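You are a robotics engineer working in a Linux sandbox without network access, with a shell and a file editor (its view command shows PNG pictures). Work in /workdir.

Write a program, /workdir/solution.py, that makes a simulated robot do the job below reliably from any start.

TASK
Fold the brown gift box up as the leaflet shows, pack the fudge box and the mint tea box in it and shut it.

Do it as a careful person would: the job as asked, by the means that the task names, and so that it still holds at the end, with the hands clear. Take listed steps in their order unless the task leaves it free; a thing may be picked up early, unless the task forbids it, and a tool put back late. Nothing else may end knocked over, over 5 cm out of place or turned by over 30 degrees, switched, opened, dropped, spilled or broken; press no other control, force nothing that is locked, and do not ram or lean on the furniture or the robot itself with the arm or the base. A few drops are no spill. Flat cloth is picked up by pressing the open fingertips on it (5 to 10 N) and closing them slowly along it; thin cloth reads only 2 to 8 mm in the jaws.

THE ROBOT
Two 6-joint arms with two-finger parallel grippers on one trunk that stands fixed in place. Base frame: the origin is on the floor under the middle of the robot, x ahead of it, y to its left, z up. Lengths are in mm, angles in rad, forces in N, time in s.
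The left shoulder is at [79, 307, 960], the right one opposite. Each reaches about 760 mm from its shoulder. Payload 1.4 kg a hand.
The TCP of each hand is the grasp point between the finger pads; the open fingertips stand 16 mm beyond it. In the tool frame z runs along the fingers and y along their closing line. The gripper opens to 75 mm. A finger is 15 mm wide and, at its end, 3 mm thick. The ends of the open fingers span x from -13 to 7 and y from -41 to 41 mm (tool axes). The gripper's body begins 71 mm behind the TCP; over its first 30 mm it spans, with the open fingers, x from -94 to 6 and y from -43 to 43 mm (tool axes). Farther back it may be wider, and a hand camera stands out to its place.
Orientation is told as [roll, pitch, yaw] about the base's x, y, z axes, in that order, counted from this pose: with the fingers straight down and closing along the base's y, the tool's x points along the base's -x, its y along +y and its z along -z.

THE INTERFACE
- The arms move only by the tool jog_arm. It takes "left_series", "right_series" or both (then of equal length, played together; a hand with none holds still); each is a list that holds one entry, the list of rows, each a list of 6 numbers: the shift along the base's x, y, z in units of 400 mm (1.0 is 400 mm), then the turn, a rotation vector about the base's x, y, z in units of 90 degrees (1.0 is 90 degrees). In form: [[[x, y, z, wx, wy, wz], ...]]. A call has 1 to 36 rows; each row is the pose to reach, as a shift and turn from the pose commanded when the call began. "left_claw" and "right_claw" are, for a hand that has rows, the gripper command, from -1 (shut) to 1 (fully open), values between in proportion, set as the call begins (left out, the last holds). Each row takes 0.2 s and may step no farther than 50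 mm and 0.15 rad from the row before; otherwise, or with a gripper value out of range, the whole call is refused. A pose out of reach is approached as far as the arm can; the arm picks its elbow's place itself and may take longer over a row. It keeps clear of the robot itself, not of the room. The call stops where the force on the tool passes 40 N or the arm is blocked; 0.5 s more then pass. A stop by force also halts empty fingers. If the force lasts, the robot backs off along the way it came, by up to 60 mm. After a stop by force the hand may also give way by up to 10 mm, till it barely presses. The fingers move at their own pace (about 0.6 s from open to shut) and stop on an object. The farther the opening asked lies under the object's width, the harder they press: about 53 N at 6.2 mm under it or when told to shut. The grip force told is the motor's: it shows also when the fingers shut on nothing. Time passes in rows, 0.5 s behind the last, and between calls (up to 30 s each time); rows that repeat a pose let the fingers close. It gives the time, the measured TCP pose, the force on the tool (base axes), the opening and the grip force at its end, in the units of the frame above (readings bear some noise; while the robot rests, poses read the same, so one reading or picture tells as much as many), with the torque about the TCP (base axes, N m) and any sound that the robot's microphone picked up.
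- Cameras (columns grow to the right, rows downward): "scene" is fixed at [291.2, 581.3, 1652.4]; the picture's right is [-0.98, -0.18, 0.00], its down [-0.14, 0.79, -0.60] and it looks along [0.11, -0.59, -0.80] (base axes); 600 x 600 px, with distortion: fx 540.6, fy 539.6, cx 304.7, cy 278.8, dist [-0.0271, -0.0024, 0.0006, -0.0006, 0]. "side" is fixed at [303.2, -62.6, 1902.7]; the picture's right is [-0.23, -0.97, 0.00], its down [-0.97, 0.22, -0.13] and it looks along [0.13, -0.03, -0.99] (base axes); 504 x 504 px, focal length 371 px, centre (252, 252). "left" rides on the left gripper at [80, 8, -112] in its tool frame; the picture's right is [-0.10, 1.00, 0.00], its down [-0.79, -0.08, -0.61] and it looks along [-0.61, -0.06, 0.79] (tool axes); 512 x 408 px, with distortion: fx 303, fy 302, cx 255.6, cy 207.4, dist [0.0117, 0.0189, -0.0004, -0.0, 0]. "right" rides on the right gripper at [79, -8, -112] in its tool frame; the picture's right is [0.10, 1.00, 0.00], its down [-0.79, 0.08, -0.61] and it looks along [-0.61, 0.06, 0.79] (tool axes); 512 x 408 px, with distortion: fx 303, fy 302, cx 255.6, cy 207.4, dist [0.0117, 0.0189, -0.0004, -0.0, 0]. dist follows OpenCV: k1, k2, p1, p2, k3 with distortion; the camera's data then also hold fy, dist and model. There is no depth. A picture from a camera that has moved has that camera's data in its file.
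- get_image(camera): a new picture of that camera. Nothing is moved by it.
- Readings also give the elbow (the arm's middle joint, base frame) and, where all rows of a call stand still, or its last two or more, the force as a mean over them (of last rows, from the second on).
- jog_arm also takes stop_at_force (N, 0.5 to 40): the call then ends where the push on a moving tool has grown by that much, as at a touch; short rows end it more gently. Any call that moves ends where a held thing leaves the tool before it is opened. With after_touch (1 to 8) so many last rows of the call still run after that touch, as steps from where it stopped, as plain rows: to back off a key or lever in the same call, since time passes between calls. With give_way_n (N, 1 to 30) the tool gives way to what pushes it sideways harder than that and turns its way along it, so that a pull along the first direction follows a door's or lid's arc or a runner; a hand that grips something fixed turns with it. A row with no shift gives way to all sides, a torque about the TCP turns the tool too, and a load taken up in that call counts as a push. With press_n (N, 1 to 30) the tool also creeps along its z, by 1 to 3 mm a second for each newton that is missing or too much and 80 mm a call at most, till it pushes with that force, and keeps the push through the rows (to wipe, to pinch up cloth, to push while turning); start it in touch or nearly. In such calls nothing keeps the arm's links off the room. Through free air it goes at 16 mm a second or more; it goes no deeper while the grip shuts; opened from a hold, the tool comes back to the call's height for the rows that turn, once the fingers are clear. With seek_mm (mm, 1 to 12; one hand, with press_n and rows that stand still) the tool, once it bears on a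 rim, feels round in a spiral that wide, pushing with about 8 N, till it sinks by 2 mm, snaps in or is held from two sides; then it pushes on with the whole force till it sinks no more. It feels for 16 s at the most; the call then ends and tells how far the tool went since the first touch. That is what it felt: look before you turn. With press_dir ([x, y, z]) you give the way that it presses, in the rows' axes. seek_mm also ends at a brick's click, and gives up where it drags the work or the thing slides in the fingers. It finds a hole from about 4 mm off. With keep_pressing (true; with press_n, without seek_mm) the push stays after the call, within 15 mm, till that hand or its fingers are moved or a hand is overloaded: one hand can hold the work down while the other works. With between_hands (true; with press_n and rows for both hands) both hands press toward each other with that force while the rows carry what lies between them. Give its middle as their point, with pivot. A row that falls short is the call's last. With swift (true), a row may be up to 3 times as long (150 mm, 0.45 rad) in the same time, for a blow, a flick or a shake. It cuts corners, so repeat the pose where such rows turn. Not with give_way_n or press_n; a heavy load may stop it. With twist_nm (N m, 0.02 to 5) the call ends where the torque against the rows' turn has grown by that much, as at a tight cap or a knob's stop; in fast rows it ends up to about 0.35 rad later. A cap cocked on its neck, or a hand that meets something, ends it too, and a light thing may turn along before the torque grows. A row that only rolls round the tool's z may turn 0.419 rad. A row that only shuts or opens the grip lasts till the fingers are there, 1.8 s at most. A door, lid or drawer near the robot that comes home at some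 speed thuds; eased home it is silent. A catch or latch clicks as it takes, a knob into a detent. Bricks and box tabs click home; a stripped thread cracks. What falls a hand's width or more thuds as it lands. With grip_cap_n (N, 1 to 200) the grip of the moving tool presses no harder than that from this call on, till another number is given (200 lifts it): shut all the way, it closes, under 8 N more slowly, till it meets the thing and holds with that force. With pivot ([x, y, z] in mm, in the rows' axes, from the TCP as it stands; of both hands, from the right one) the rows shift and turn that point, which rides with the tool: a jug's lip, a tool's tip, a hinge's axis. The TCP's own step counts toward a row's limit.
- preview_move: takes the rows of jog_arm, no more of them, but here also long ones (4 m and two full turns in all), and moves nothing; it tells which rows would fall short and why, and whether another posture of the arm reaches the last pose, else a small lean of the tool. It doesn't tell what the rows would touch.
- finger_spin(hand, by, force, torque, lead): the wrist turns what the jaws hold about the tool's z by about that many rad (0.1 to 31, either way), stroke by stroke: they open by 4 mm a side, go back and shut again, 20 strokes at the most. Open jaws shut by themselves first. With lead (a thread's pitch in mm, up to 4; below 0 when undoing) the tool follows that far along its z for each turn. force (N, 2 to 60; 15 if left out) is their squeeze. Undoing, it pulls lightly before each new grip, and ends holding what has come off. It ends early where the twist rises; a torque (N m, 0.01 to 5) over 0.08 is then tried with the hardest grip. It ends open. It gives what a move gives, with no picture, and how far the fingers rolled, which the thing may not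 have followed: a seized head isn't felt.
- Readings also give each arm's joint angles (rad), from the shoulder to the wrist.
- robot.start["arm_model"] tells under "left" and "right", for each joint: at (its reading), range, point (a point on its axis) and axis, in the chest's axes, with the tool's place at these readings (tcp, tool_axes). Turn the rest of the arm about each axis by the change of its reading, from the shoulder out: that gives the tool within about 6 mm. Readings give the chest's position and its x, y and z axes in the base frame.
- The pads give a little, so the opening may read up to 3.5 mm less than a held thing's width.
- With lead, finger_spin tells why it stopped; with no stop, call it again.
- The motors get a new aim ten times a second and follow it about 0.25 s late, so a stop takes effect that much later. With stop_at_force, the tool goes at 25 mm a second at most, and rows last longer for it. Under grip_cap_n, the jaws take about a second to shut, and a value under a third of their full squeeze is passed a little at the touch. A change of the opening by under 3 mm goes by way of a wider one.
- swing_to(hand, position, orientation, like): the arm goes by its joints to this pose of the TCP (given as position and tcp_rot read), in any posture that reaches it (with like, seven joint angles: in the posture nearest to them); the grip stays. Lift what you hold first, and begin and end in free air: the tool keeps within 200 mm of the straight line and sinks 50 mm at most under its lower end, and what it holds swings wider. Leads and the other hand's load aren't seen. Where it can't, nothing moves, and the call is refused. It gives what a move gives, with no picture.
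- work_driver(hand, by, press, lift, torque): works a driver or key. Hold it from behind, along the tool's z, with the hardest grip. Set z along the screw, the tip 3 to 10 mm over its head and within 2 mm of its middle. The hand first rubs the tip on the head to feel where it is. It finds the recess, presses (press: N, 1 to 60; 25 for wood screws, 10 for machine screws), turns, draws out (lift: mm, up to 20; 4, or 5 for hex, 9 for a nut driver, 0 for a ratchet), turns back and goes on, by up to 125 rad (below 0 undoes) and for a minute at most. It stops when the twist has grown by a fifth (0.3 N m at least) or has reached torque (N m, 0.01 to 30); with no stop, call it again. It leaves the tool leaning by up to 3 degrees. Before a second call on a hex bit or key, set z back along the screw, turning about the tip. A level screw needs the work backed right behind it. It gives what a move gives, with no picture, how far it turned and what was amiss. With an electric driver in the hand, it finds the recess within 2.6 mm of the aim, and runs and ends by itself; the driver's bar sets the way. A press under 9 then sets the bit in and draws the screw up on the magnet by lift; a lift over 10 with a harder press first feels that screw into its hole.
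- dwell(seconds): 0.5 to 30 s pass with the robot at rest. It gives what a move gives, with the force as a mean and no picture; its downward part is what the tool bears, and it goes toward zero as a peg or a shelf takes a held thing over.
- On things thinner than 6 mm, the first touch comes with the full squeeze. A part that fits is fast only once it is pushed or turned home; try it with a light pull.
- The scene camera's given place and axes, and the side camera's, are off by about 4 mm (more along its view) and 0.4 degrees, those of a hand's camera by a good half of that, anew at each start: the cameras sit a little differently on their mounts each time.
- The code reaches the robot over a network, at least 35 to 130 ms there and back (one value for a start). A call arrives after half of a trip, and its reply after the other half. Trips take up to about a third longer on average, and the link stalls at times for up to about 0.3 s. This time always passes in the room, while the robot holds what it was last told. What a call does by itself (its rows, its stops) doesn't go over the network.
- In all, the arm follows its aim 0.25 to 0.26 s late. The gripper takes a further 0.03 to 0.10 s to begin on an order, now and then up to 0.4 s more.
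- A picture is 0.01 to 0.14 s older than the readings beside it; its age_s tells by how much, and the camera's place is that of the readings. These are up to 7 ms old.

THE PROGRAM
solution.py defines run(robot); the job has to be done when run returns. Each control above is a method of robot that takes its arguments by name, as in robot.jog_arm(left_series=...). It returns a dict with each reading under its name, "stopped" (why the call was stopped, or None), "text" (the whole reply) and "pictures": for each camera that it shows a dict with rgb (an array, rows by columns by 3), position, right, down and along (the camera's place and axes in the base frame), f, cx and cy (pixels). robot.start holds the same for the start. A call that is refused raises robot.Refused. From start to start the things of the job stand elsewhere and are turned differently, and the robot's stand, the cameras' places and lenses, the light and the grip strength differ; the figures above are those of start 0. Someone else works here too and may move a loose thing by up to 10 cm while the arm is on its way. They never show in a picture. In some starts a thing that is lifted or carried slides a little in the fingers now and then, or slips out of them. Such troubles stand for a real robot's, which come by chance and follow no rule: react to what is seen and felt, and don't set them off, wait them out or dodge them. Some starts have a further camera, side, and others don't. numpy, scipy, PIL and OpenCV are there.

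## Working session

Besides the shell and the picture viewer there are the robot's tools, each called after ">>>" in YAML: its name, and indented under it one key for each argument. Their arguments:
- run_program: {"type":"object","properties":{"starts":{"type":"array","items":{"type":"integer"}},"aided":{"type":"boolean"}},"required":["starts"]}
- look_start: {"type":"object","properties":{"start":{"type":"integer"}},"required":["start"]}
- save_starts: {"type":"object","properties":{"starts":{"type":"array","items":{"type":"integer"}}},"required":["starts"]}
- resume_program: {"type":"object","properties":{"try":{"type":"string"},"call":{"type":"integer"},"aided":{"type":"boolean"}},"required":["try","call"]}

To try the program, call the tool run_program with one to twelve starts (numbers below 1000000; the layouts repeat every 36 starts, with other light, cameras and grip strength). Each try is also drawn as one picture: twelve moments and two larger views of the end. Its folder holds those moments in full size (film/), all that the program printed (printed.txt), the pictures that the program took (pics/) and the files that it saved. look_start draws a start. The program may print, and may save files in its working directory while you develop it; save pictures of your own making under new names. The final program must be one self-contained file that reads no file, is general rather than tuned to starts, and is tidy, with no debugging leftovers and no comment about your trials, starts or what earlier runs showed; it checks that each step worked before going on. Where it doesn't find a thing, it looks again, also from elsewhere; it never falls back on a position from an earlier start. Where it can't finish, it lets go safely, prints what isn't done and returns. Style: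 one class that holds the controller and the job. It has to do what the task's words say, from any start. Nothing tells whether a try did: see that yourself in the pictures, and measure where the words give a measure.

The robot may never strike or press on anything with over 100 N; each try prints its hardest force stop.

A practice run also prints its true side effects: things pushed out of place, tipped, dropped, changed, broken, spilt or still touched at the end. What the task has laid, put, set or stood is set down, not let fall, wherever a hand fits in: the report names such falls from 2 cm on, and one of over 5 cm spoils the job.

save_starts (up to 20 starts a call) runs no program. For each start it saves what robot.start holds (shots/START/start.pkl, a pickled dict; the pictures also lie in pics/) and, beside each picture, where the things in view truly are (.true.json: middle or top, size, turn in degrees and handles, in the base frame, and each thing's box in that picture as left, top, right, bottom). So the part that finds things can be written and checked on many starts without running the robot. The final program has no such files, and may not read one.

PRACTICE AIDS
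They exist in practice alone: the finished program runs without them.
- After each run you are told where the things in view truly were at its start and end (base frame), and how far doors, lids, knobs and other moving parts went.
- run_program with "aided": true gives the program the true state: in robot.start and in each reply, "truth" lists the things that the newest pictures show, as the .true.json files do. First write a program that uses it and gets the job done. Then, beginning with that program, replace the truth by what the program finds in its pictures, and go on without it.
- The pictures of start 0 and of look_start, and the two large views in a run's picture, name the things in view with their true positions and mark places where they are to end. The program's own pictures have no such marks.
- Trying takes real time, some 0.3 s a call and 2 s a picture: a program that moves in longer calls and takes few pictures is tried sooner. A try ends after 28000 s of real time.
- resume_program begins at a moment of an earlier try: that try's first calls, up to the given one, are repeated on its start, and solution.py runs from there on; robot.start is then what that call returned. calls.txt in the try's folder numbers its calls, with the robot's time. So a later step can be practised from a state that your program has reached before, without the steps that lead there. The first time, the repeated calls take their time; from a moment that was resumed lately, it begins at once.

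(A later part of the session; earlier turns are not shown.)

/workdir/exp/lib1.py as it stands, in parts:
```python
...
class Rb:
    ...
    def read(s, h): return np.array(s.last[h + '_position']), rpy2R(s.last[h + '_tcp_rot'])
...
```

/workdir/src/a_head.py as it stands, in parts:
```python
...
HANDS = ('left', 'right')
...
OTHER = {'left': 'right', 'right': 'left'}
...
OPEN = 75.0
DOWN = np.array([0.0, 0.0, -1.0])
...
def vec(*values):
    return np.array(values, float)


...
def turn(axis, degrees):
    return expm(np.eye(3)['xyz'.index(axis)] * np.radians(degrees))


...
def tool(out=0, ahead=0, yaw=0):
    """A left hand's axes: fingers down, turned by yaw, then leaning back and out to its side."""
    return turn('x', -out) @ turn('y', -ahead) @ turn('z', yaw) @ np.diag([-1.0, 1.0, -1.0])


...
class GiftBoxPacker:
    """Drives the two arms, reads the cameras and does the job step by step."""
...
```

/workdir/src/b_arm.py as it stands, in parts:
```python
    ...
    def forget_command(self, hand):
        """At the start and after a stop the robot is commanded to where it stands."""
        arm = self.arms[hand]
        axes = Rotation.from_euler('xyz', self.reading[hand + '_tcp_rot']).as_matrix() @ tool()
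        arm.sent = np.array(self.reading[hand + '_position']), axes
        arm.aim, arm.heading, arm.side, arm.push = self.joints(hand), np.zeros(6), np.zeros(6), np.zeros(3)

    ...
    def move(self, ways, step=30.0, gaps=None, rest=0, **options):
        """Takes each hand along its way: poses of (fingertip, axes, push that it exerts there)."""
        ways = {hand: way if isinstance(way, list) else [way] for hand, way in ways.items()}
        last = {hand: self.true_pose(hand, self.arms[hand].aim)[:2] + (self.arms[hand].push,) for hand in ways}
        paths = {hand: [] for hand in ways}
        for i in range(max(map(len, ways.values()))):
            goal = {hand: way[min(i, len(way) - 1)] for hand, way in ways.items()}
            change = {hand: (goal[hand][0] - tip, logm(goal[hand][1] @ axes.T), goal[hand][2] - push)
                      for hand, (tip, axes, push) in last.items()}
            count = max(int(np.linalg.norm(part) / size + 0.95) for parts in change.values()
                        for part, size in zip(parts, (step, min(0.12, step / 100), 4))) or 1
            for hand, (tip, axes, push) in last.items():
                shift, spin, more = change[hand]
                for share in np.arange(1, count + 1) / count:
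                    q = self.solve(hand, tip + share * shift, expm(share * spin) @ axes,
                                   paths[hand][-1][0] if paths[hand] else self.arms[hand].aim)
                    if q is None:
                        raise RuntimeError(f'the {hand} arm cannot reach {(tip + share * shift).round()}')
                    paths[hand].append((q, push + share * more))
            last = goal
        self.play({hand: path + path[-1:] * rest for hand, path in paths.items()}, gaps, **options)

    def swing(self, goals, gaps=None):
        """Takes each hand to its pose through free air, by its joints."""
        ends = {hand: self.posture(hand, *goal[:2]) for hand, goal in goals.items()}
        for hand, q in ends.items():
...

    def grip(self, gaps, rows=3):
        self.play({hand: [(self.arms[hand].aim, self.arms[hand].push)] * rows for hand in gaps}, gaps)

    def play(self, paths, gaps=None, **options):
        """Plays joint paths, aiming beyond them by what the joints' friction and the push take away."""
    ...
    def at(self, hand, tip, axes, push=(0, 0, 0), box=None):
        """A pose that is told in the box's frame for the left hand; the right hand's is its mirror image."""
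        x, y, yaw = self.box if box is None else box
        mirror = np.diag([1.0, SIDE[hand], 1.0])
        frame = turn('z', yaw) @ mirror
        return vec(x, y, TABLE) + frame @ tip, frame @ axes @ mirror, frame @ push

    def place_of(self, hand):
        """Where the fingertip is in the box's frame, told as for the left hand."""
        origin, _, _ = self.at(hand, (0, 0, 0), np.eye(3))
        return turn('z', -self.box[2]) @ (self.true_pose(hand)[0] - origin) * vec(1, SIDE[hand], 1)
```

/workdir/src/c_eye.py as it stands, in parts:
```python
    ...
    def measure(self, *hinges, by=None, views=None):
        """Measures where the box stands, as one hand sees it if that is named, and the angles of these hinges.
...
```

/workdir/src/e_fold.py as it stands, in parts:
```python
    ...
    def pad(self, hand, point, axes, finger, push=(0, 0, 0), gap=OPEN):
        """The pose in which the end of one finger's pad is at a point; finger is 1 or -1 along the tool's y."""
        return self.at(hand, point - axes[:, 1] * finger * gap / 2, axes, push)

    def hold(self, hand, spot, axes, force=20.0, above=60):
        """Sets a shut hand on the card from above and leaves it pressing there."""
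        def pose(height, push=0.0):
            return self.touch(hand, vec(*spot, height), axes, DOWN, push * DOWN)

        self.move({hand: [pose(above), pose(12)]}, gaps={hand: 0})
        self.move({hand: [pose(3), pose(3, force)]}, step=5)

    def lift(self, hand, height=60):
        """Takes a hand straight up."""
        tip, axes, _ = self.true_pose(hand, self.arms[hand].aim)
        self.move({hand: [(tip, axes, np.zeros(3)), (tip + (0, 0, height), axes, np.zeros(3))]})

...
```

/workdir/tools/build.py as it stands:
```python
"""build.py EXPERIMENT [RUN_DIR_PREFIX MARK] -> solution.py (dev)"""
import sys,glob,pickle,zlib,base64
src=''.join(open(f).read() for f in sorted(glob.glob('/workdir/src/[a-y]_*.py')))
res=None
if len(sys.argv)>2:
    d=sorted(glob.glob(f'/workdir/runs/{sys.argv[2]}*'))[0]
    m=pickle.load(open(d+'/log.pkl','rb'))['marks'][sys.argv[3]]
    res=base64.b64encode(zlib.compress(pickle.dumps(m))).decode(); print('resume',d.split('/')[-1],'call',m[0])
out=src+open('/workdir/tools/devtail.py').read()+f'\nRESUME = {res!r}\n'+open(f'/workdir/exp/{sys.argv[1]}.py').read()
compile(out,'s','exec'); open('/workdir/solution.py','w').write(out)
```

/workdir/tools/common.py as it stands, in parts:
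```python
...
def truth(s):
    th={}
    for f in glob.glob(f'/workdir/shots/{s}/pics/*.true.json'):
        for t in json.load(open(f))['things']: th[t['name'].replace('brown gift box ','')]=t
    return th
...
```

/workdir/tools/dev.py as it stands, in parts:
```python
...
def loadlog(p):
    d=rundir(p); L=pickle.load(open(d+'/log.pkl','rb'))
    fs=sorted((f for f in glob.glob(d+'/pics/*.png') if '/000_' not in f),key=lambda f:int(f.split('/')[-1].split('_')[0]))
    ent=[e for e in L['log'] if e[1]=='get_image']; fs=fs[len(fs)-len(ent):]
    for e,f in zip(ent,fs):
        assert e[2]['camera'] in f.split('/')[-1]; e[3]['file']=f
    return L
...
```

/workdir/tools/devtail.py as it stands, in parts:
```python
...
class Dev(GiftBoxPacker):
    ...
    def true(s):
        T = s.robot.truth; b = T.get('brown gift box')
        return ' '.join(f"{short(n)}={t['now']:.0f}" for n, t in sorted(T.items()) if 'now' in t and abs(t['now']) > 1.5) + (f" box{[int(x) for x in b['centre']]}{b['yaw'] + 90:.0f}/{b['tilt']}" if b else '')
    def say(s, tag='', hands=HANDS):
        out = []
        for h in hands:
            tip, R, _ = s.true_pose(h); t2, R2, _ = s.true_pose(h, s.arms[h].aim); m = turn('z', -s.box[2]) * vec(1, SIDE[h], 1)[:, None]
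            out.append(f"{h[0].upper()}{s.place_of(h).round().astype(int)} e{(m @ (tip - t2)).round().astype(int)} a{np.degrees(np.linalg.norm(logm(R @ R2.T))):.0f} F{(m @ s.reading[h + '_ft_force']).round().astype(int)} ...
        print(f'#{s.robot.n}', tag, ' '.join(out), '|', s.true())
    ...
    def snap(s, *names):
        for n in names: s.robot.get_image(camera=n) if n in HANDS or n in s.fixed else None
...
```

>>> resume_program:
  try: "017_start14"
  call: 48
  aided: true

```text
start 14: the program ran to its end; ended at 77 s after 10 calls; force stops 1, the hardest at 40 N; side effects: welcome box is still touched; welcome box left back ear is still touched; picture: runs/018_start14/film.png
truly, at the start (base frame, mm): brown gift box middle [305.0, -44.0, 741.0], turned -75.0 degrees; fudge box middle [209.0, 333.0, 750.0], turned -4.0 degrees; brown gift box inside top [309.0, -43.0, 743.0], turned -75.0 degrees; mint tea box middle [247.0, -374.0, 750.0], turned 145.0 degrees; brown gift box left outer wall middle [268.0, 87.0, 741.0], turned to 0.0 degrees (shut 90.0, open 0.0); brown gift box left back ear middle [362.0, 105.0, 741.0], turned to 0.0 degrees (shut 90.0, open 0.0); brown gift box left wall top middle [259.0, 122.0, 741.0], turned to 0.0 degrees (shut 90.0, open 0.0); brown gift box left inner wall middle [249.0, 156.0, 741.0], turned to 0.0 degrees (shut 90.0, open 0.0); brown gift box back wall middle [398.0, -18.0, 741.0], turned to -0.0 degrees (shut 90.0, open 0.0); brown gift box left front ear middle [179.0, 55.0, 741.0], turned to -0.0 degrees (shut 90.0, open 0.0); brown gift box left lid wing middle [459.0, 119.0, 741.0], turned to 0.0 degrees (shut 90.0, open 0.0); brown gift box right front ear middle [247.0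, -193.0, 741.0], turned to -0.0 degrees (shut 90.0, open 0.0); brown gift box right outer wall middle [341.0, -175.0, 741.0], turned to 0.0 degrees (shut 90.0, open 0.0); brown gift box right wall top middle [351.0, -210.0, 741.0], turned to 0.0 degrees (shut 90.0, open 0.0); brown gift box front wall middle [212.0, -70.0, 741.0], turned to 0.0 degrees (shut 90.0, open 0.0); brown gift box lid middle [489.0, 7.0, 741.0], turned to -0.0 degrees (shut 90.0, open 0.0)
truly, at the end (base frame, mm): brown gift box middle [318.0, 14.0, 741.0], turned -69.0 degrees; fudge box middle [209.0, 333.0, 750.0], turned -4.0 degrees; brown gift box inside top [321.0, 15.0, 743.0], turned -69.0 degrees; mint tea box middle [247.0, -374.0, 750.0], turned 145.0 degrees; brown gift box left back ear middle [359.0, 169.0, 741.0], turned to 0.0 degrees (shut 90.0, open 0.0); brown gift box front wall middle [228.0, -21.0, 742.0], turned to 0.3 degrees (shut 90.0, open 0.0); brown gift box left outer wall middle [268.0, 141.0, 742.0], turned to 0.1 degrees (shut 90.0, open 0.0); brown gift box left wall top middle [255.0, 174.0, 742.0], turned to 0.0 degrees (shut 90.0, open 0.0); brown gift box right outer wall middle [367.0, -113.0, 742.0], turned to 0.2 degrees (shut 90.0, open 0.0); brown gift box left lid wing middle [454.0, 193.0, 741.0], turned to 0.1 degrees (shut 90.0, open 0.0); brown gift box left inner wall middle [242.0, 207.0, 742.0], turned to 0.0 degrees (shut 90.0, open 0.0); brown gift box right front ear middle [276.0, -141.0, 742.0], turned to 0.1 degrees (shut 90.0, open 0.0); brown gift box back wall middle [408.0, 49.0, 741.0], turned to -0.0 degrees (shut 90.0, open 0.0); brown gift box right wall top middle [381.0, -146.0, 742.0], turned to -0.0 degrees (shut 90.0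, open 0.0); brown gift box right back ear middle [453.0, -71.0, 742.0], turned to 0.2 degrees (shut 90.0, open 0.0); brown gift box lid middle [496.0, 84.0, 741.0], turned to 0.0 degrees (shut 90.0, open 0.0)
truly, parts that move: brown gift box left outer wall turns from 90 (shut) to 0 (open) degrees: 0 at the start, 0 to 0.1 on the way, 0.1 at the end; brown gift box left back ear turns from 90 (shut) to 0 (open) degrees: 0 at the start, 0 to 0 on the way, 0 at the end; brown gift box left wall top turns from 90 (shut) to 0 (open) degrees: 0 at the start, 0 to 0.1 on the way, 0 at the end; brown gift box left inner wall turns from 90 (shut) to 0 (open) degrees: 0 at the start, 0 to 0.1 on the way, 0 at the end; brown gift box back wall turns from 90 (shut) to 0 (open) degrees: -0 at the start, -0 to -0 on the way, -0 at the end; brown gift box left front ear turns from 90 (shut) to 0 (open) degrees: -0 at the start, -0 to -0 on the way, 0 at the end; brown gift box left lid wing turns from 90 (shut) to 0 (open) degrees: 0 at the start, 0 to 0.1 on the way, 0.1 at the end; brown gift box right front ear turns from 90 (shut) to 0 (open) degrees: -0 at the start, -0 to 0.1 on the way, 0.1 at the end
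   #58 NOTE ['stopped in row 5 (right hand): the force on the tool passed its limit at 40 N (the readings are from after the stop); the commanded pose is now the measured one']
)
    ~~~~~~^^^^^^^^^^^^^^^^^^^^^^^^^^^^^^^^^^^^^^^^^^^^^^^^^^^^^^^^^^^^^^^^^^^^^^^^^^^^^^^^^^^^^^^^^^^^^^^^^^^^^^^^^^^^^^^^^^^^^^^^^^^^^^^^^^^^^
  File "solution.py", line 229, in move
    self.play({hand: path + path[-1:] * rest for hand, path in paths.items()}, gaps, **options)
    ~~~~~~~~~^^^^^^^^^^^^^^^^^^^^^^^^^^^^^^^^^^^^^^^^^^^^^^^^^^^^^^^^^^^^^^^^^^^^^^^^^^^^^^^^^^
  File "solution.py", line 282, in play
    raise RuntimeError(f'the arms stopped: {self.reading["stopped"] or "out of reach"}')
RuntimeError: the arms stopped: stopped in row 5 (right hand): the force on the tool passed its limit at 40 N (the readings are from after the stop); the commanded pose is now the measured one

#58 died L[ 76 127  10] e[0 0 0] a0 F[0 0 2] g74.9 R[-26   9  15] e[0 0 0] a0 F[0 0 2] g0.0 |  box[318, 14, 742]21/0
```

```bash
cd /workdir && python3 - <<'EOF'
import sys; sys.path.insert(0,'/workdir/tools')
from dev import *
L=loadlog('018')
for e in L['log']:
    if e[1]=='jog_arm':
        r=e[3]; print(e[0],r['time_s'],len(e[2]['left_series'][0]),r['left_position'],r['left_ft_force'],r['right_position'],r['right_ft_force'],r['right_moment'],r['right_joint angles'])
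print(np.array(e[2]['left_series'][0])*[400,400,400,90,90,90]); print(np.array(e[2]['right_series'][0])[0]); print(e[3]['text'])
EOF
cat runs/018_start14/printed.txt | head -5; grep -rn "40 N" runs/*/printed.txt | cut -c1-200 | head
```

```text
49 66.1 25 [380.5, 278.1, 993.9] [0.1, -0.7, -1.5] [290.3, -27.0, 760.9] [0.0, 0.7, 0.9] [0.07, 0.06, 0.06] [0.513, 0.623, 0.0, 2.332, -0.134, 1.016, 1.459]
50 68.3 8 [380.6, 278.1, 994.2] [-0.3, -1.1, -1.0] [294.2, -27.7, 752.9] [-1.2, -1.5, 24.0] [0.09, -0.07, -0.03] [0.511, 0.648, 0.0, 2.337, -0.183, 1.033, 1.459]
51 70.7 9 [365.9, 165.8, 793.8] [-2.3, 1.2, 0.1] [294.4, -27.8, 752.9] [-1.1, -1.0, 24.3] [0.09, -0.15, -0.04] [0.511, 0.648, 0.0, 2.335, -0.183, 1.035, 1.459]
56 74.1 8 [365.7, 160.3, 760.4] [-0.7, 0.5, 3.7] [294.5, -27.7, 752.9] [-1.5, -1.9, 23.8] [0.14, -0.09, 0.01] [0.511, 0.648, 0.0, 2.335, -0.183, 1.035, 1.459]
57 75.7 5 [360.3, 159.6, 760.5] [6.1, 1.7, 2.7] [294.4, -27.7, 752.9] [-1.9, -1.5, 26.5] [0.09, -0.14, -0.04] [0.511, 0.648, 0.0, 2.335, -0.183, 1.035, 1.459]
58 77.2 5 [347.7, 159.2, 766.5] [0.1, -0.3, 2.1] [299.6, -24.4, 758.0] [0.5, 0.0, 2.1] [0.01, -0.02, -0.05] [0.51, 0.642, 0.0, 2.33, -0.199, 1.023, 1.461]
[[ 2.  -1.7 -3.5 -0.6  0.6 -1. ]
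 [ 2.3 -3.5 13.  -0.7 -0.4 -1.2]
 [ 1.4 -1.6 15.6 -0.4 -0.3 -0.8]
 [ 5.3 -3.4 20.4 -0.6 -1.  -0.7]
 [ 0.8 -3.7 23.5  0.  -0.6  0.2]]
[0. 0. 0. 0. 0. 0.]
time_s: 77.2
left_position: [347.7, 159.2, 766.5]
left_tcp_rot: [-0.194, 0.056, -1.246]
left_ft_force: [0.1, -0.3, 2.1]
left_moment: [0.03, 0.04, 0.07]
left_finger_gap: 74.9
left_gripper_force: 0.0
left_joint angles: [0.494, 0.73, 0.0, 1.752, 0.833, 1.466, -0.756]
left_elbow: [233.6, 207.8, 1156.5]
right_position: [299.6, -24.4, 758.0]
right_tcp_rot: [0.476, 0.459, -0.733]
right_ft_force: [0.5, 0.0, 2.1]
right_moment: [0.01, -0.02, -0.05]
right_finger_gap: 0.0
right_gripper_force: 0.0
right_joint angles: [0.51, 0.642, 0.0, 2.33, -0.199, 1.023, 1.461]
right_elbow: [214.0, -214.9, 1170.1]
left joints allow a turn about the tool's z of: [1.222, -2.967]
right joints allow a turn about the tool's z of: [0.524, -3.665]
chest position: [-0.2, 0.2, 960.0]
chest axes: [[1.0, 0.0, 0.0001], [0.0, 1.0, 0.0], [-0.0001, 0.0, 1.0]]
head pan, tilt: [-0.065, 1.213]
stops so far: 1, the hardest at 40 N
stopped in row 5 (right hand): the force on the tool passed its limit at 40 N (the readings are from after the stop); the commanded pose is now the measured one
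   #58 NOTE ['stopped in row 5 (right hand): the force on the tool passed its limit at 40 N (the readings are from after the stop); the commanded pose is now the measured one']
)
    ~~~~~~^^^^^^^^^^^^^^^^^^^^^^^^^^^^^^^^^^^^^^^^^^^^^^^^^^^^^^^^^^^^^^^^^^^^^^^^^^^^^^^^^^^^^^^^^^^^^^^^^^^^^^^^^^^^^^^^^^^^^^^^^^^^^^^^^^^^^
  File "solution.py", line 229, in move
    self.play({hand: path + path[-1:] * rest for hand, path in paths.items()}, gaps, **options)
runs/004_start0/printed.txt:20:   NOTE ['stops so far: 1, the hardest at 40 N', 'stopped in row 1 (left hand): the force on the tool passed its limit at 40 N (the readings are from after the stop); th
runs/004_start0/printed.txt:21:   STOPPED stopped in row 1 (left hand): the force on the tool passed its limit at 40 N (the readings are from after the stop); the commanded pose is now the measured on
runs/004_start0/printed.txt:23:   NOTE ['stops so far: 1, the hardest at 40 N']
runs/004_start0/printed.txt:25:   NOTE ['stops so far: 1, the hardest at 40 N']
runs/004_start0/printed.txt:27:   NOTE ['stops so far: 1, the hardest at 40 N']
runs/004_start0/printed.txt:29:   NOTE ['stops so far: 1, the hardest at 40 N']
runs/004_start0/printed.txt:31:   NOTE ['stops so far: 1, the hardest at 40 N']
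runs/018_start14/printed.txt:1:   #58 NOTE ['stopped in row 5 (right hand): the force on the tool passed its limit at 40 N (the readings are from after the stop); the commanded pose is now the measure
runs/018_start14/printed.txt:9:RuntimeError: the arms stopped: stopped in row 5 (right hand): the force on the tool passed its limit at 40 N (the readings are from after the stop); the commanded pose 
```

```bash
cd /workdir && cat > exp/f4.py <<'EOF'
def experiment(g):
    H = lambda: g.hold('right', (-28, 10), tool(36, 14, 62), force=17, above=60)
    g.move({'right': g.at('right', (-28, 10, 100), tool(36, 14, 62))}); H()
    hand = 'left'; edge = vec(125, 121, 0)
    for tilt, down, push in ((5, 1, 7), (5, 3, 9), (12, 1, 7), (12, 3, 9), (20, 2, 8), (1, 2, 8)):
        axes = tool(0, -tilt, -90)
        P = lambda p, f=(0, 0, 0): g.pad(hand, p, axes, 1, np.array(f, float))
        g.move({hand: [P(edge + (5, 0, 35))]}, gaps={hand: OPEN})
        GiftBoxPacker.measure(g, by=hand)
        try:
            g.move({hand: [P(edge + (4, 0, z), (0, 0, -f)) for z, f in ((10, 0), (5, 0), (0, 0), (0, down))]}, step=8, rest=1)
            z0 = g.place_of(hand) + axes[:, 1] * 37.5
            g.move({hand: [P(edge + (du, 0, 0), (-f, 0, -down)) for du, f in ((2, push / 2), (0, push), (-1, push))]}, step=3, rest=1)
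            z1 = g.place_of(hand) + axes[:, 1] * 37.5; F = turn('z', -g.box[2]) @ g.reading['left_ft_force']; g.snap('left')
            g.move({hand: [P(edge + (du, 0, dz), (-push, 0, fz)) for du, dz, fz in ((-1, 0, -down / 2), (-1, 1, 0), (-1, 3, 0), (-1, 6, 0), (-1.5, 9, 0), (-2, 13, 0))]}, step=4)
            z2 = g.place_of(hand) + axes[:, 1] * 37.5; g.snap('left')
            print(tilt, down, push, z0, z1, F.round(), z2, g.true())
            g.move({hand: [P(edge + (0, 0, 12), (-2, 0, 0)), P(edge + (5, 0, 12)), P(edge + (5, 0, 35))]}, step=8)
        except RuntimeError as e:
            g.lift('left', 30); H()
EOF
python3 tools/build.py f4 017 pose1
```

```text
resume 017_start14 call 48
```

>>> resume_program:
  try: "017_start14"
  call: 48
  aided: true

```text
start 14: the program ran to its end; ended at 134 s after 71 calls; force stops 2, the hardest at 40 N; side effects: welcome box is still touched; picture: runs/019_start14/film.png
truly, at the start (base frame, mm): brown gift box middle [305.0, -44.0, 741.0], turned -75.0 degrees; fudge box middle [209.0, 333.0, 750.0], turned -4.0 degrees; brown gift box inside top [309.0, -43.0, 743.0], turned -75.0 degrees; mint tea box middle [247.0, -374.0, 750.0], turned 145.0 degrees; brown gift box left outer wall middle [268.0, 87.0, 741.0], turned to 0.0 degrees (shut 90.0, open 0.0); brown gift box left back ear middle [362.0, 105.0, 741.0], turned to 0.0 degrees (shut 90.0, open 0.0); brown gift box left wall top middle [259.0, 122.0, 741.0], turned to 0.0 degrees (shut 90.0, open 0.0); brown gift box left inner wall middle [249.0, 156.0, 741.0], turned to 0.0 degrees (shut 90.0, open 0.0); brown gift box back wall middle [398.0, -18.0, 741.0], turned to -0.0 degrees (shut 90.0, open 0.0); brown gift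 box left front ear middle [179.0, 55.0, 741.0], turned to -0.0 degrees (shut 90.0, open 0.0); brown gift box left lid wing middle [459.0, 119.0, 741.0], turned to 0.0 degrees (shut 90.0, open 0.0); brown gift box right front ear middle [247.0, -193.0, 741.0], turned to -0.0 degrees (shut 90.0, open 0.0); brown gift box right outer wall middle [341.0, -175.0, 741.0], turned to 0.0 degrees (shut 90.0, open 0.0); brown gift box right wall top middle [351.0, -210.0, 741.0], turned to 0.0 degrees (shut 90.0, open 0.0); brown gift box front wall middle [212.0, -70.0, 741.0], turned to 0.0 degrees (shut 90.0, open 0.0); brown gift box lid middle [489.0, 7.0, 741.0], turned to -0.0 degrees (shut 90.0, open 0.0)
truly, at the end (base frame, mm): brown gift box middle [307.0, 20.0, 741.0], turned -60.0 degrees; fudge box middle [209.0, 333.0, 750.0], turned -4.0 degrees; brown gift box inside top [310.0, 22.0, 743.0], turned -60.0 degrees; mint tea box middle [247.0, -374.0, 750.0], turned 145.0 degrees; brown gift box left back ear middle [325.0, 179.0, 742.0], turned to 0.0 degrees (shut 90.0, open 0.0); brown gift box front wall middle [224.0, -28.0, 742.0], turned to 0.3 degrees (shut 90.0, open 0.0); brown gift box left outer wall middle [239.0, 138.0, 741.0], turned to 0.0 degrees (shut 90.0, open 0.0); brown gift box left wall top middle [221.0, 169.0, 742.0], turned to -0.0 degrees (shut 90.0, open 0.0); brown gift box right outer wall middle [375.0, -98.0, 742.0], turned to 0.1 degrees (shut 90.0, open 0.0); brown gift box left lid wing middle [415.0, 217.0, 742.0], turned to 0.0 degrees (shut 90.0, open 0.0); brown gift box right front ear middle [289.0, -139.0, 742.0], turned to 0.1 degrees (shut 90.0, open 0.0); brown gift box back wall middle [391.0, 68.0, 741.0],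 turned to -0.0 degrees (shut 90.0, open 0.0); brown gift box left inner wall middle [203.0, 199.0, 742.0], turned to 0.0 degrees (shut 90.0, open 0.0); brown gift box right wall top middle [393.0, -129.0, 742.0], turned to -0.0 degrees (shut 90.0, open 0.0); brown gift box left front ear middle [160.0, 84.0, 742.0], turned to 0.2 degrees (shut 90.0, open 0.0); brown gift box lid middle [473.0, 116.0, 742.0], turned to 0.0 degrees (shut 90.0, open 0.0)
truly, parts that move: brown gift box left outer wall turns from 90 (shut) to 0 (open) degrees: 0 at the start, 0 to 0.3 on the way, 0 at the end; brown gift box left back ear turns from 90 (shut) to 0 (open) degrees: 0 at the start, 0 to 5.2 on the way, 0 at the end; brown gift box left wall top turns from 90 (shut) to 0 (open) degrees: 0 at the start, -0.1 to 0.1 on the way, -0 at the end; brown gift box left inner wall turns from 90 (shut) to 0 (open) degrees: 0 at the start, 0 to 0.1 on the way, 0 at the end; brown gift box back wall turns from 90 (shut) to 0 (open) degrees: -0 at the start, -0 to 3.4 on the way, -0 at the end; brown gift box left front ear turns from 90 (shut) to 0 (open) degrees: -0 at the start, -0 to 0.2 on the way, 0.2 at the end; brown gift box left lid wing turns from 90 (shut) to 0 (open) degrees: 0 at the start, -0.2 to 0.1 on the way, 0 at the end; brown gift box right front ear turns from 90 (shut) to 0 (open) degrees: -0 at the start, -0 to 0.1 on the way, 0.1 at the end
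5 1 7 [128.2 123.6   1.3] [125.4 123.4   1.7] [ 8. -1.  3.] [ 89.3 130.8  14. ]  box[315, 13, 741]22/0
   #71 NOTE ['stopped in row 6 (right hand): the force on the tool passed its limit at 40 N (the readings are from after the stop); the commanded pose is now the measured one']
12 1 7 [143.2 115.9   1.8] [135.  116.    3.3] [ 6. -1.  5.] [106.  127.7  11.7]  box[312, 17, 741]27/0
12 3 9 [141.3 117.6   2.1] [126.1 120.2   1.6] [5. 0. 3.] [121.2 124.1   7.1] bawa=3 Lbaea=5 box[308, 17, 741]29/0
20 2 8 [142.5 117.3   2.6] [126.  118.2   1.8] [ 6. -1.  4.] [ 99.4 127.2  17.2]  box[306, 17, 741]30/0
   #116 NOTE ['stopped in row 6 (right hand): the force on the tool passed its limit at 40 N (the readings are from after the stop); the commanded pose is now the measured one']
```

```bash
cd /workdir && python3 - <<'EOF'
import sys; sys.path.insert(0,'/workdir/tools')
from dev import *
L=loadlog('019'); print([e[0] for e in L['log'] if e[1]=='get_image' and e[2]['camera']=='left'])
EOF
python3 tools/show.py last '^(59|61|82|84|94|96|106|108)_left' 4 400 3.5 no
```

```text
[53, 59, 61, 64, 70, 76, 82, 84, 87, 93, 95, 98, 104, 106, 109, 115]
019_start14 5
```

View /workdir/v/a.png

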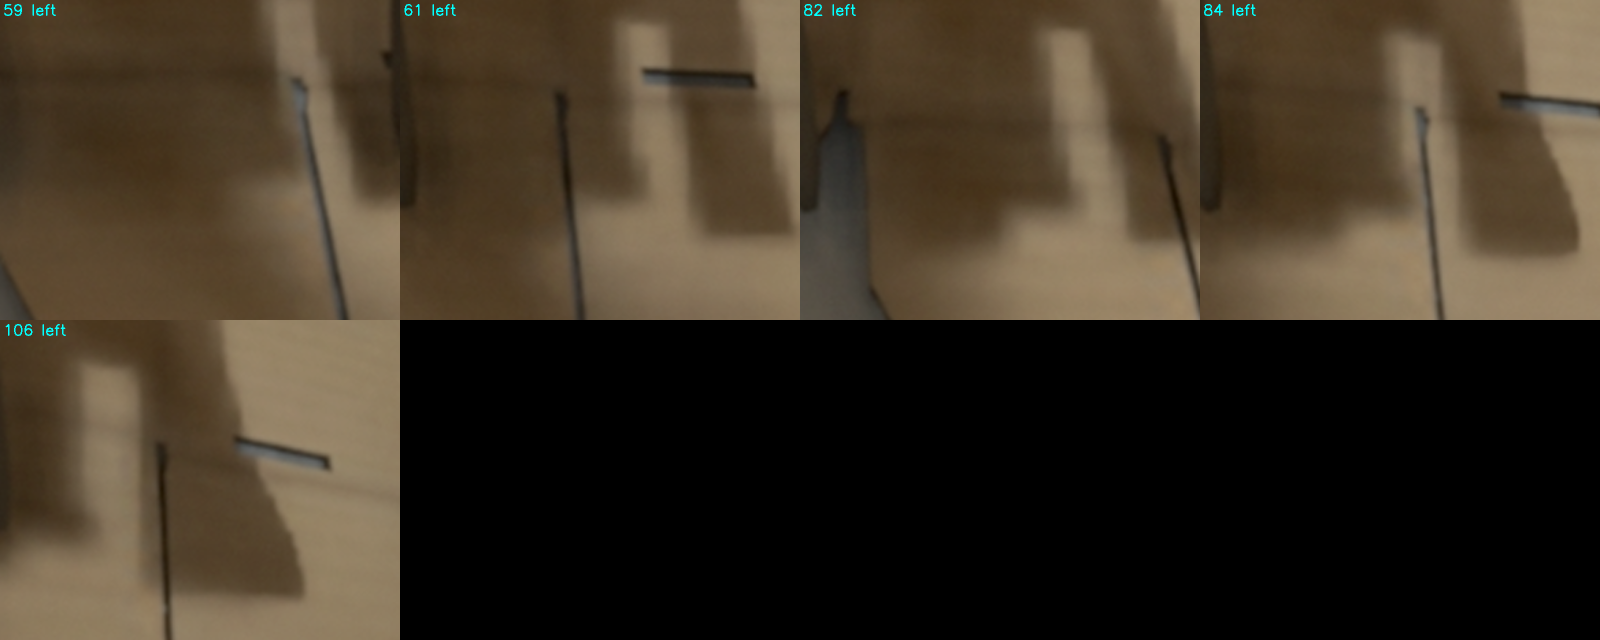

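```bash
cd /workdir && python3 - <<'EOF'
p='src/b_arm.py'; s=open(p).read()
s=s.replace("""            last = goal
        self.play(""","""            last = goal
        for hand in list(paths):
            holder = self.arms[OTHER[hand]]
            if OTHER[hand] not in paths and holder.push[2] < -10:
                paths[OTHER[hand]] = [(holder.aim, np.r_[-0.7 * push[:2], holder.push[2]]) for _, push in paths[hand]]
        self.play(""")
s=s.replace('''        """Takes each hand along its way: poses of (fingertip, axes, push that it exerts there)."""''','''        """Takes each hand along its way: poses of (fingertip, axes, push that it exerts there).

        A hand that holds the box down meanwhile leans against the other hand's sideways push.
        """''')
s=s.replace("""    def grip(self, gaps, rows=3):
        self.play({hand: [(self.arms[hand].aim, self.arms[hand].push)] * rows for hand in gaps}, gaps)
""","""    def grip(self, gaps, rows=3, **options):
        self.play({hand: [(self.arms[hand].aim, self.arms[hand].push)] * rows for hand in gaps}, gaps, **options)

    def renew_command(self):
        \"\"\"After a stop the commanded poses are unsure: commands both hands, in free air, to where they are.\"\"\"
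        for hand in HANDS:
            self.forget_command(hand)
            self.reading = self.robot.swing_to(
                hand=hand, position=list(self.reading[hand + '_position']),
                orientation=list(self.reading[hand + '_tcp_rot']), like=list(self.reading[hand + '_joint angles']))
""")
open(p,'w').write(s)
EOF
cat > exp/f5.py <<'EOF'
def experiment(g):
    hand = 'left'
    def P(th, press, gap=None):
        edge = vec(64, 121, 1.5) + turn('y', -th) @ vec(61, 0, -1.5)
        foot = vec(54, 121, 3); d = edge - foot
        axes = tool(0, np.degrees(np.arctan2(d[2], d[0])), -90)
        return g.at(hand, foot + axes[:, 1] * (gap or np.linalg.norm(d)) / 2, axes, press * DOWN)
    for cap, press in ((5, 10), (8, 12), (3, 8)):
        up = lambda z: (P(0, 0, 75)[0] + (0, 0, z), *P(0, 0, 75)[1:])
        g.move({hand: [up(35)]}, gaps={hand: OPEN}, grip_cap_n=200)
        g.measure(by=hand)
        g.move({hand: [up(10), up(5), up(0), P(0, press, 75)]}, step=8, rest=1); g.say('down', [hand]); g.snap(hand)
        g.grip({hand: 0}, rows=6, grip_cap_n=cap); g.say('shut', [hand]); g.snap(hand); print(g.reading['left_gripper_force'])
        g.move({hand: [P(th, press) for th in (2, 5, 8, 12, 16)]}, step=4); g.say('up', [hand]); g.snap(hand)
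        if g.robot.truth['back wall']['now'] > 4 and cap == 3:
            g.move({hand: [P(th, press) for th in (25, 35, 45, 55)]}, step=6); g.say('up', [hand]); g.snap(hand)
        g.move({hand: [P(8, press)]}, step=6)
        g.grip({hand: OPEN}, grip_cap_n=200); g.lift(hand, 30)
    g.renew_command(); g.say('renewed'); g.move({hand: [up(50)]}); g.say('after')
EOF
python3 tools/build.py f5 017 pose1
```

```text
resume 017_start14 call 48
```

>>> resume_program:
  try: "017_start14"
  call: 48
  aided: true

```text
start 14: the program ran to its end; ended at 104 s after 45 calls; force stops 0; side effects: none; picture: runs/020_start14/film.png
truly, at the start (base frame, mm): brown gift box middle [305.0, -44.0, 741.0], turned -75.0 degrees; fudge box middle [209.0, 333.0, 750.0], turned -4.0 degrees; brown gift box inside top [309.0, -43.0, 743.0], turned -75.0 degrees; mint tea box middle [247.0, -374.0, 750.0], turned 145.0 degrees; brown gift box left outer wall middle [268.0, 87.0, 741.0], turned to 0.0 degrees (shut 90.0, open 0.0); brown gift box left back ear middle [362.0, 105.0, 741.0], turned to 0.0 degrees (shut 90.0, open 0.0); brown gift box left wall top middle [259.0, 122.0, 741.0], turned to 0.0 degrees (shut 90.0, open 0.0); brown gift box left inner wall middle [249.0, 156.0, 741.0], turned to 0.0 degrees (shut 90.0, open 0.0); brown gift box back wall middle [398.0, -18.0, 741.0], turned to -0.0 degrees (shut 90.0, open 0.0); brown gift box left front ear middle [179.0, 55.0, 741.0], turned to -0.0 degrees (shut 90.0, open 0.0); brown gift box left lid wing middle [459.0, 119.0, 741.0], turned to 0.0 degrees (shut 90.0, open 0.0); brown gift box right front ear middle [247.0, -193.0, 741.0], turned to -0.0 degrees (shut 90.0, open 0.0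); brown gift box right outer wall middle [341.0, -175.0, 741.0], turned to 0.0 degrees (shut 90.0, open 0.0); brown gift box right wall top middle [351.0, -210.0, 741.0], turned to 0.0 degrees (shut 90.0, open 0.0); brown gift box front wall middle [212.0, -70.0, 741.0], turned to 0.0 degrees (shut 90.0, open 0.0); brown gift box lid middle [489.0, 7.0, 741.0], turned to -0.0 degrees (shut 90.0, open 0.0)
truly, at the end (base frame, mm): brown gift box middle [311.0, 4.0, 741.0], turned -69.0 degrees; fudge box middle [209.0, 333.0, 750.0], turned -4.0 degrees; brown gift box inside top [315.0, 5.0, 743.0], turned -69.0 degrees; mint tea box middle [247.0, -374.0, 750.0], turned 145.0 degrees; brown gift box left back ear middle [354.0, 158.0, 742.0], turned to -0.0 degrees (shut 90.0, open 0.0); brown gift box left lid wing middle [449.0, 182.0, 742.0], turned to 0.1 degrees (shut 90.0, open 0.0); brown gift box left outer wall middle [262.0, 131.0, 742.0], turned to 0.0 degrees (shut 90.0, open 0.0); brown gift box left wall top middle [249.0, 164.0, 742.0], turned to 0.2 degrees (shut 90.0, open 0.0); brown gift box back wall middle [401.0, 39.0, 742.0], turned to 0.0 degrees (shut 90.0, open 0.0); brown gift box left inner wall middle [236.0, 197.0, 742.0], turned to 0.1 degrees (shut 90.0, open 0.0); brown gift box lid middle [490.0, 73.0, 742.0], turned to 0.0 degrees (shut 90.0, open 0.0); brown gift box left front ear middle [176.0, 89.0, 742.0], turned to 0.2 degrees (shut 90.0, open 0.0); brown gift box tuck flap middle [575.0, 106.0, 742.0], turned to -0.1 degrees (shut 90.0, open 0.0); brown gift box front wall middle [221.0, -31.0, 742.0], turned to 0.1 degrees (shut 90.0, open 0.0); brown gift box right back ear middle [446.0, -82.0, 742.0], turned to 0.1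 degrees (shut 90.0, open 0.0); brown gift box right lid wing middle [533.0, -35.0, 742.0], turned to 0.1 degrees (shut 90.0, open 0.0)
truly, parts that move: brown gift box left outer wall turns from 90 (shut) to 0 (open) degrees: 0 at the start, 0 to 0.1 on the way, 0 at the end; brown gift box left back ear turns from 90 (shut) to 0 (open) degrees: 0 at the start, 0 to 12.6 on the way, -0 at the end; brown gift box left wall top turns from 90 (shut) to 0 (open) degrees: 0 at the start, 0 to 0.2 on the way, 0.2 at the end; brown gift box left inner wall turns from 90 (shut) to 0 (open) degrees: 0 at the start, 0 to 0.1 on the way, 0.1 at the end; brown gift box back wall turns from 90 (shut) to 0 (open) degrees: -0 at the start, -0 to 12.1 on the way, 0 at the end; brown gift box left front ear turns from 90 (shut) to 0 (open) degrees: -0 at the start, -0 to 0.2 on the way, 0.2 at the end; brown gift box left lid wing turns from 90 (shut) to 0 (open) degrees: 0 at the start, 0 to 0.1 on the way, 0.1 at the end; brown gift box right front ear turns from 90 (shut) to 0 (open) degrees: -0 at the start, -0 to 0.1 on the way, 0.1 at the end
#53 EST 0.89 [317.5  13.3  19.5] d[-0.  -4.6  0.3]  |  box[318, 13, 742]20/0
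#54 down L[ 90 123   3] e[-1  2  2] a0 F[-1  1  9] g74.9 |  box[318, 13, 742]20/0
#56 shut L[ 93 122   3] e[2 1 2] a0 F[ 0  1 10] g67.2 |  box[319, 13, 742]19/0
4.7
#58 up L[ 85 121   9] e[-3  0 -1] a1 F[ 2 -2 10] g48.7 |  box[320, 13, 742]19/0
#67 EST 0.84 [318.   15.2  18.9] d[ 0.5  1.8 -0.6]  |  box[320, 14, 742]19/0
#68 down L[ 90 121   4] e[-1  0  2] a0 F[-3  0 12] g74.8 |  box[320, 14, 742]19/0
#70 shut L[ 93 121   3] e[1 0 2] a0 F[ 0  1 13] g67.4 |  box[320, 14, 742]19/0
8.3
#72 up L[ 92 120  11] e[ 4 -1  1] a1 F[ 3 -1 12] g66.8 | bawa=12 Lbaea=12 box[320, 14, 741]19/0
#81 EST 0.84 [315.2  16.4  19. ] d[-2.8  1.3  0.1]  |  box[320, 14, 742]19/0
#82 down L[ 90 124   6] e[-1  3  5] a1 F[-1  1 10] g74.6 |  box[320, 14, 742]19/0
#84 shut L[ 99 122   4] e[8 1 3] a2 F[0 1 7] g47.7 |  box[318, 11, 742]19/0
0.9
#86 up L[ 88 120   5] e[-1 -1 -5] a1 F[ 2 -1  4] g5.1 |  box[319, 12, 742]19/0
#92 renewed L[ 93 120  39] e[ 2 -1  3] a0 F[1 0 0] g74.7 R[-36 302 242] e[0 0 0] a0 F[0 1 0] g74.5 |  box[311, 4, 741]21/0
#93 after L[ 97 119  50] e[ 6 -2 -1] a2 F[-2  1  0] g74.7 R[-36 302 242] e[1 0 0] a0 F[-1  0 -1] g74.5 |  box[311, 4, 741]21/0
```

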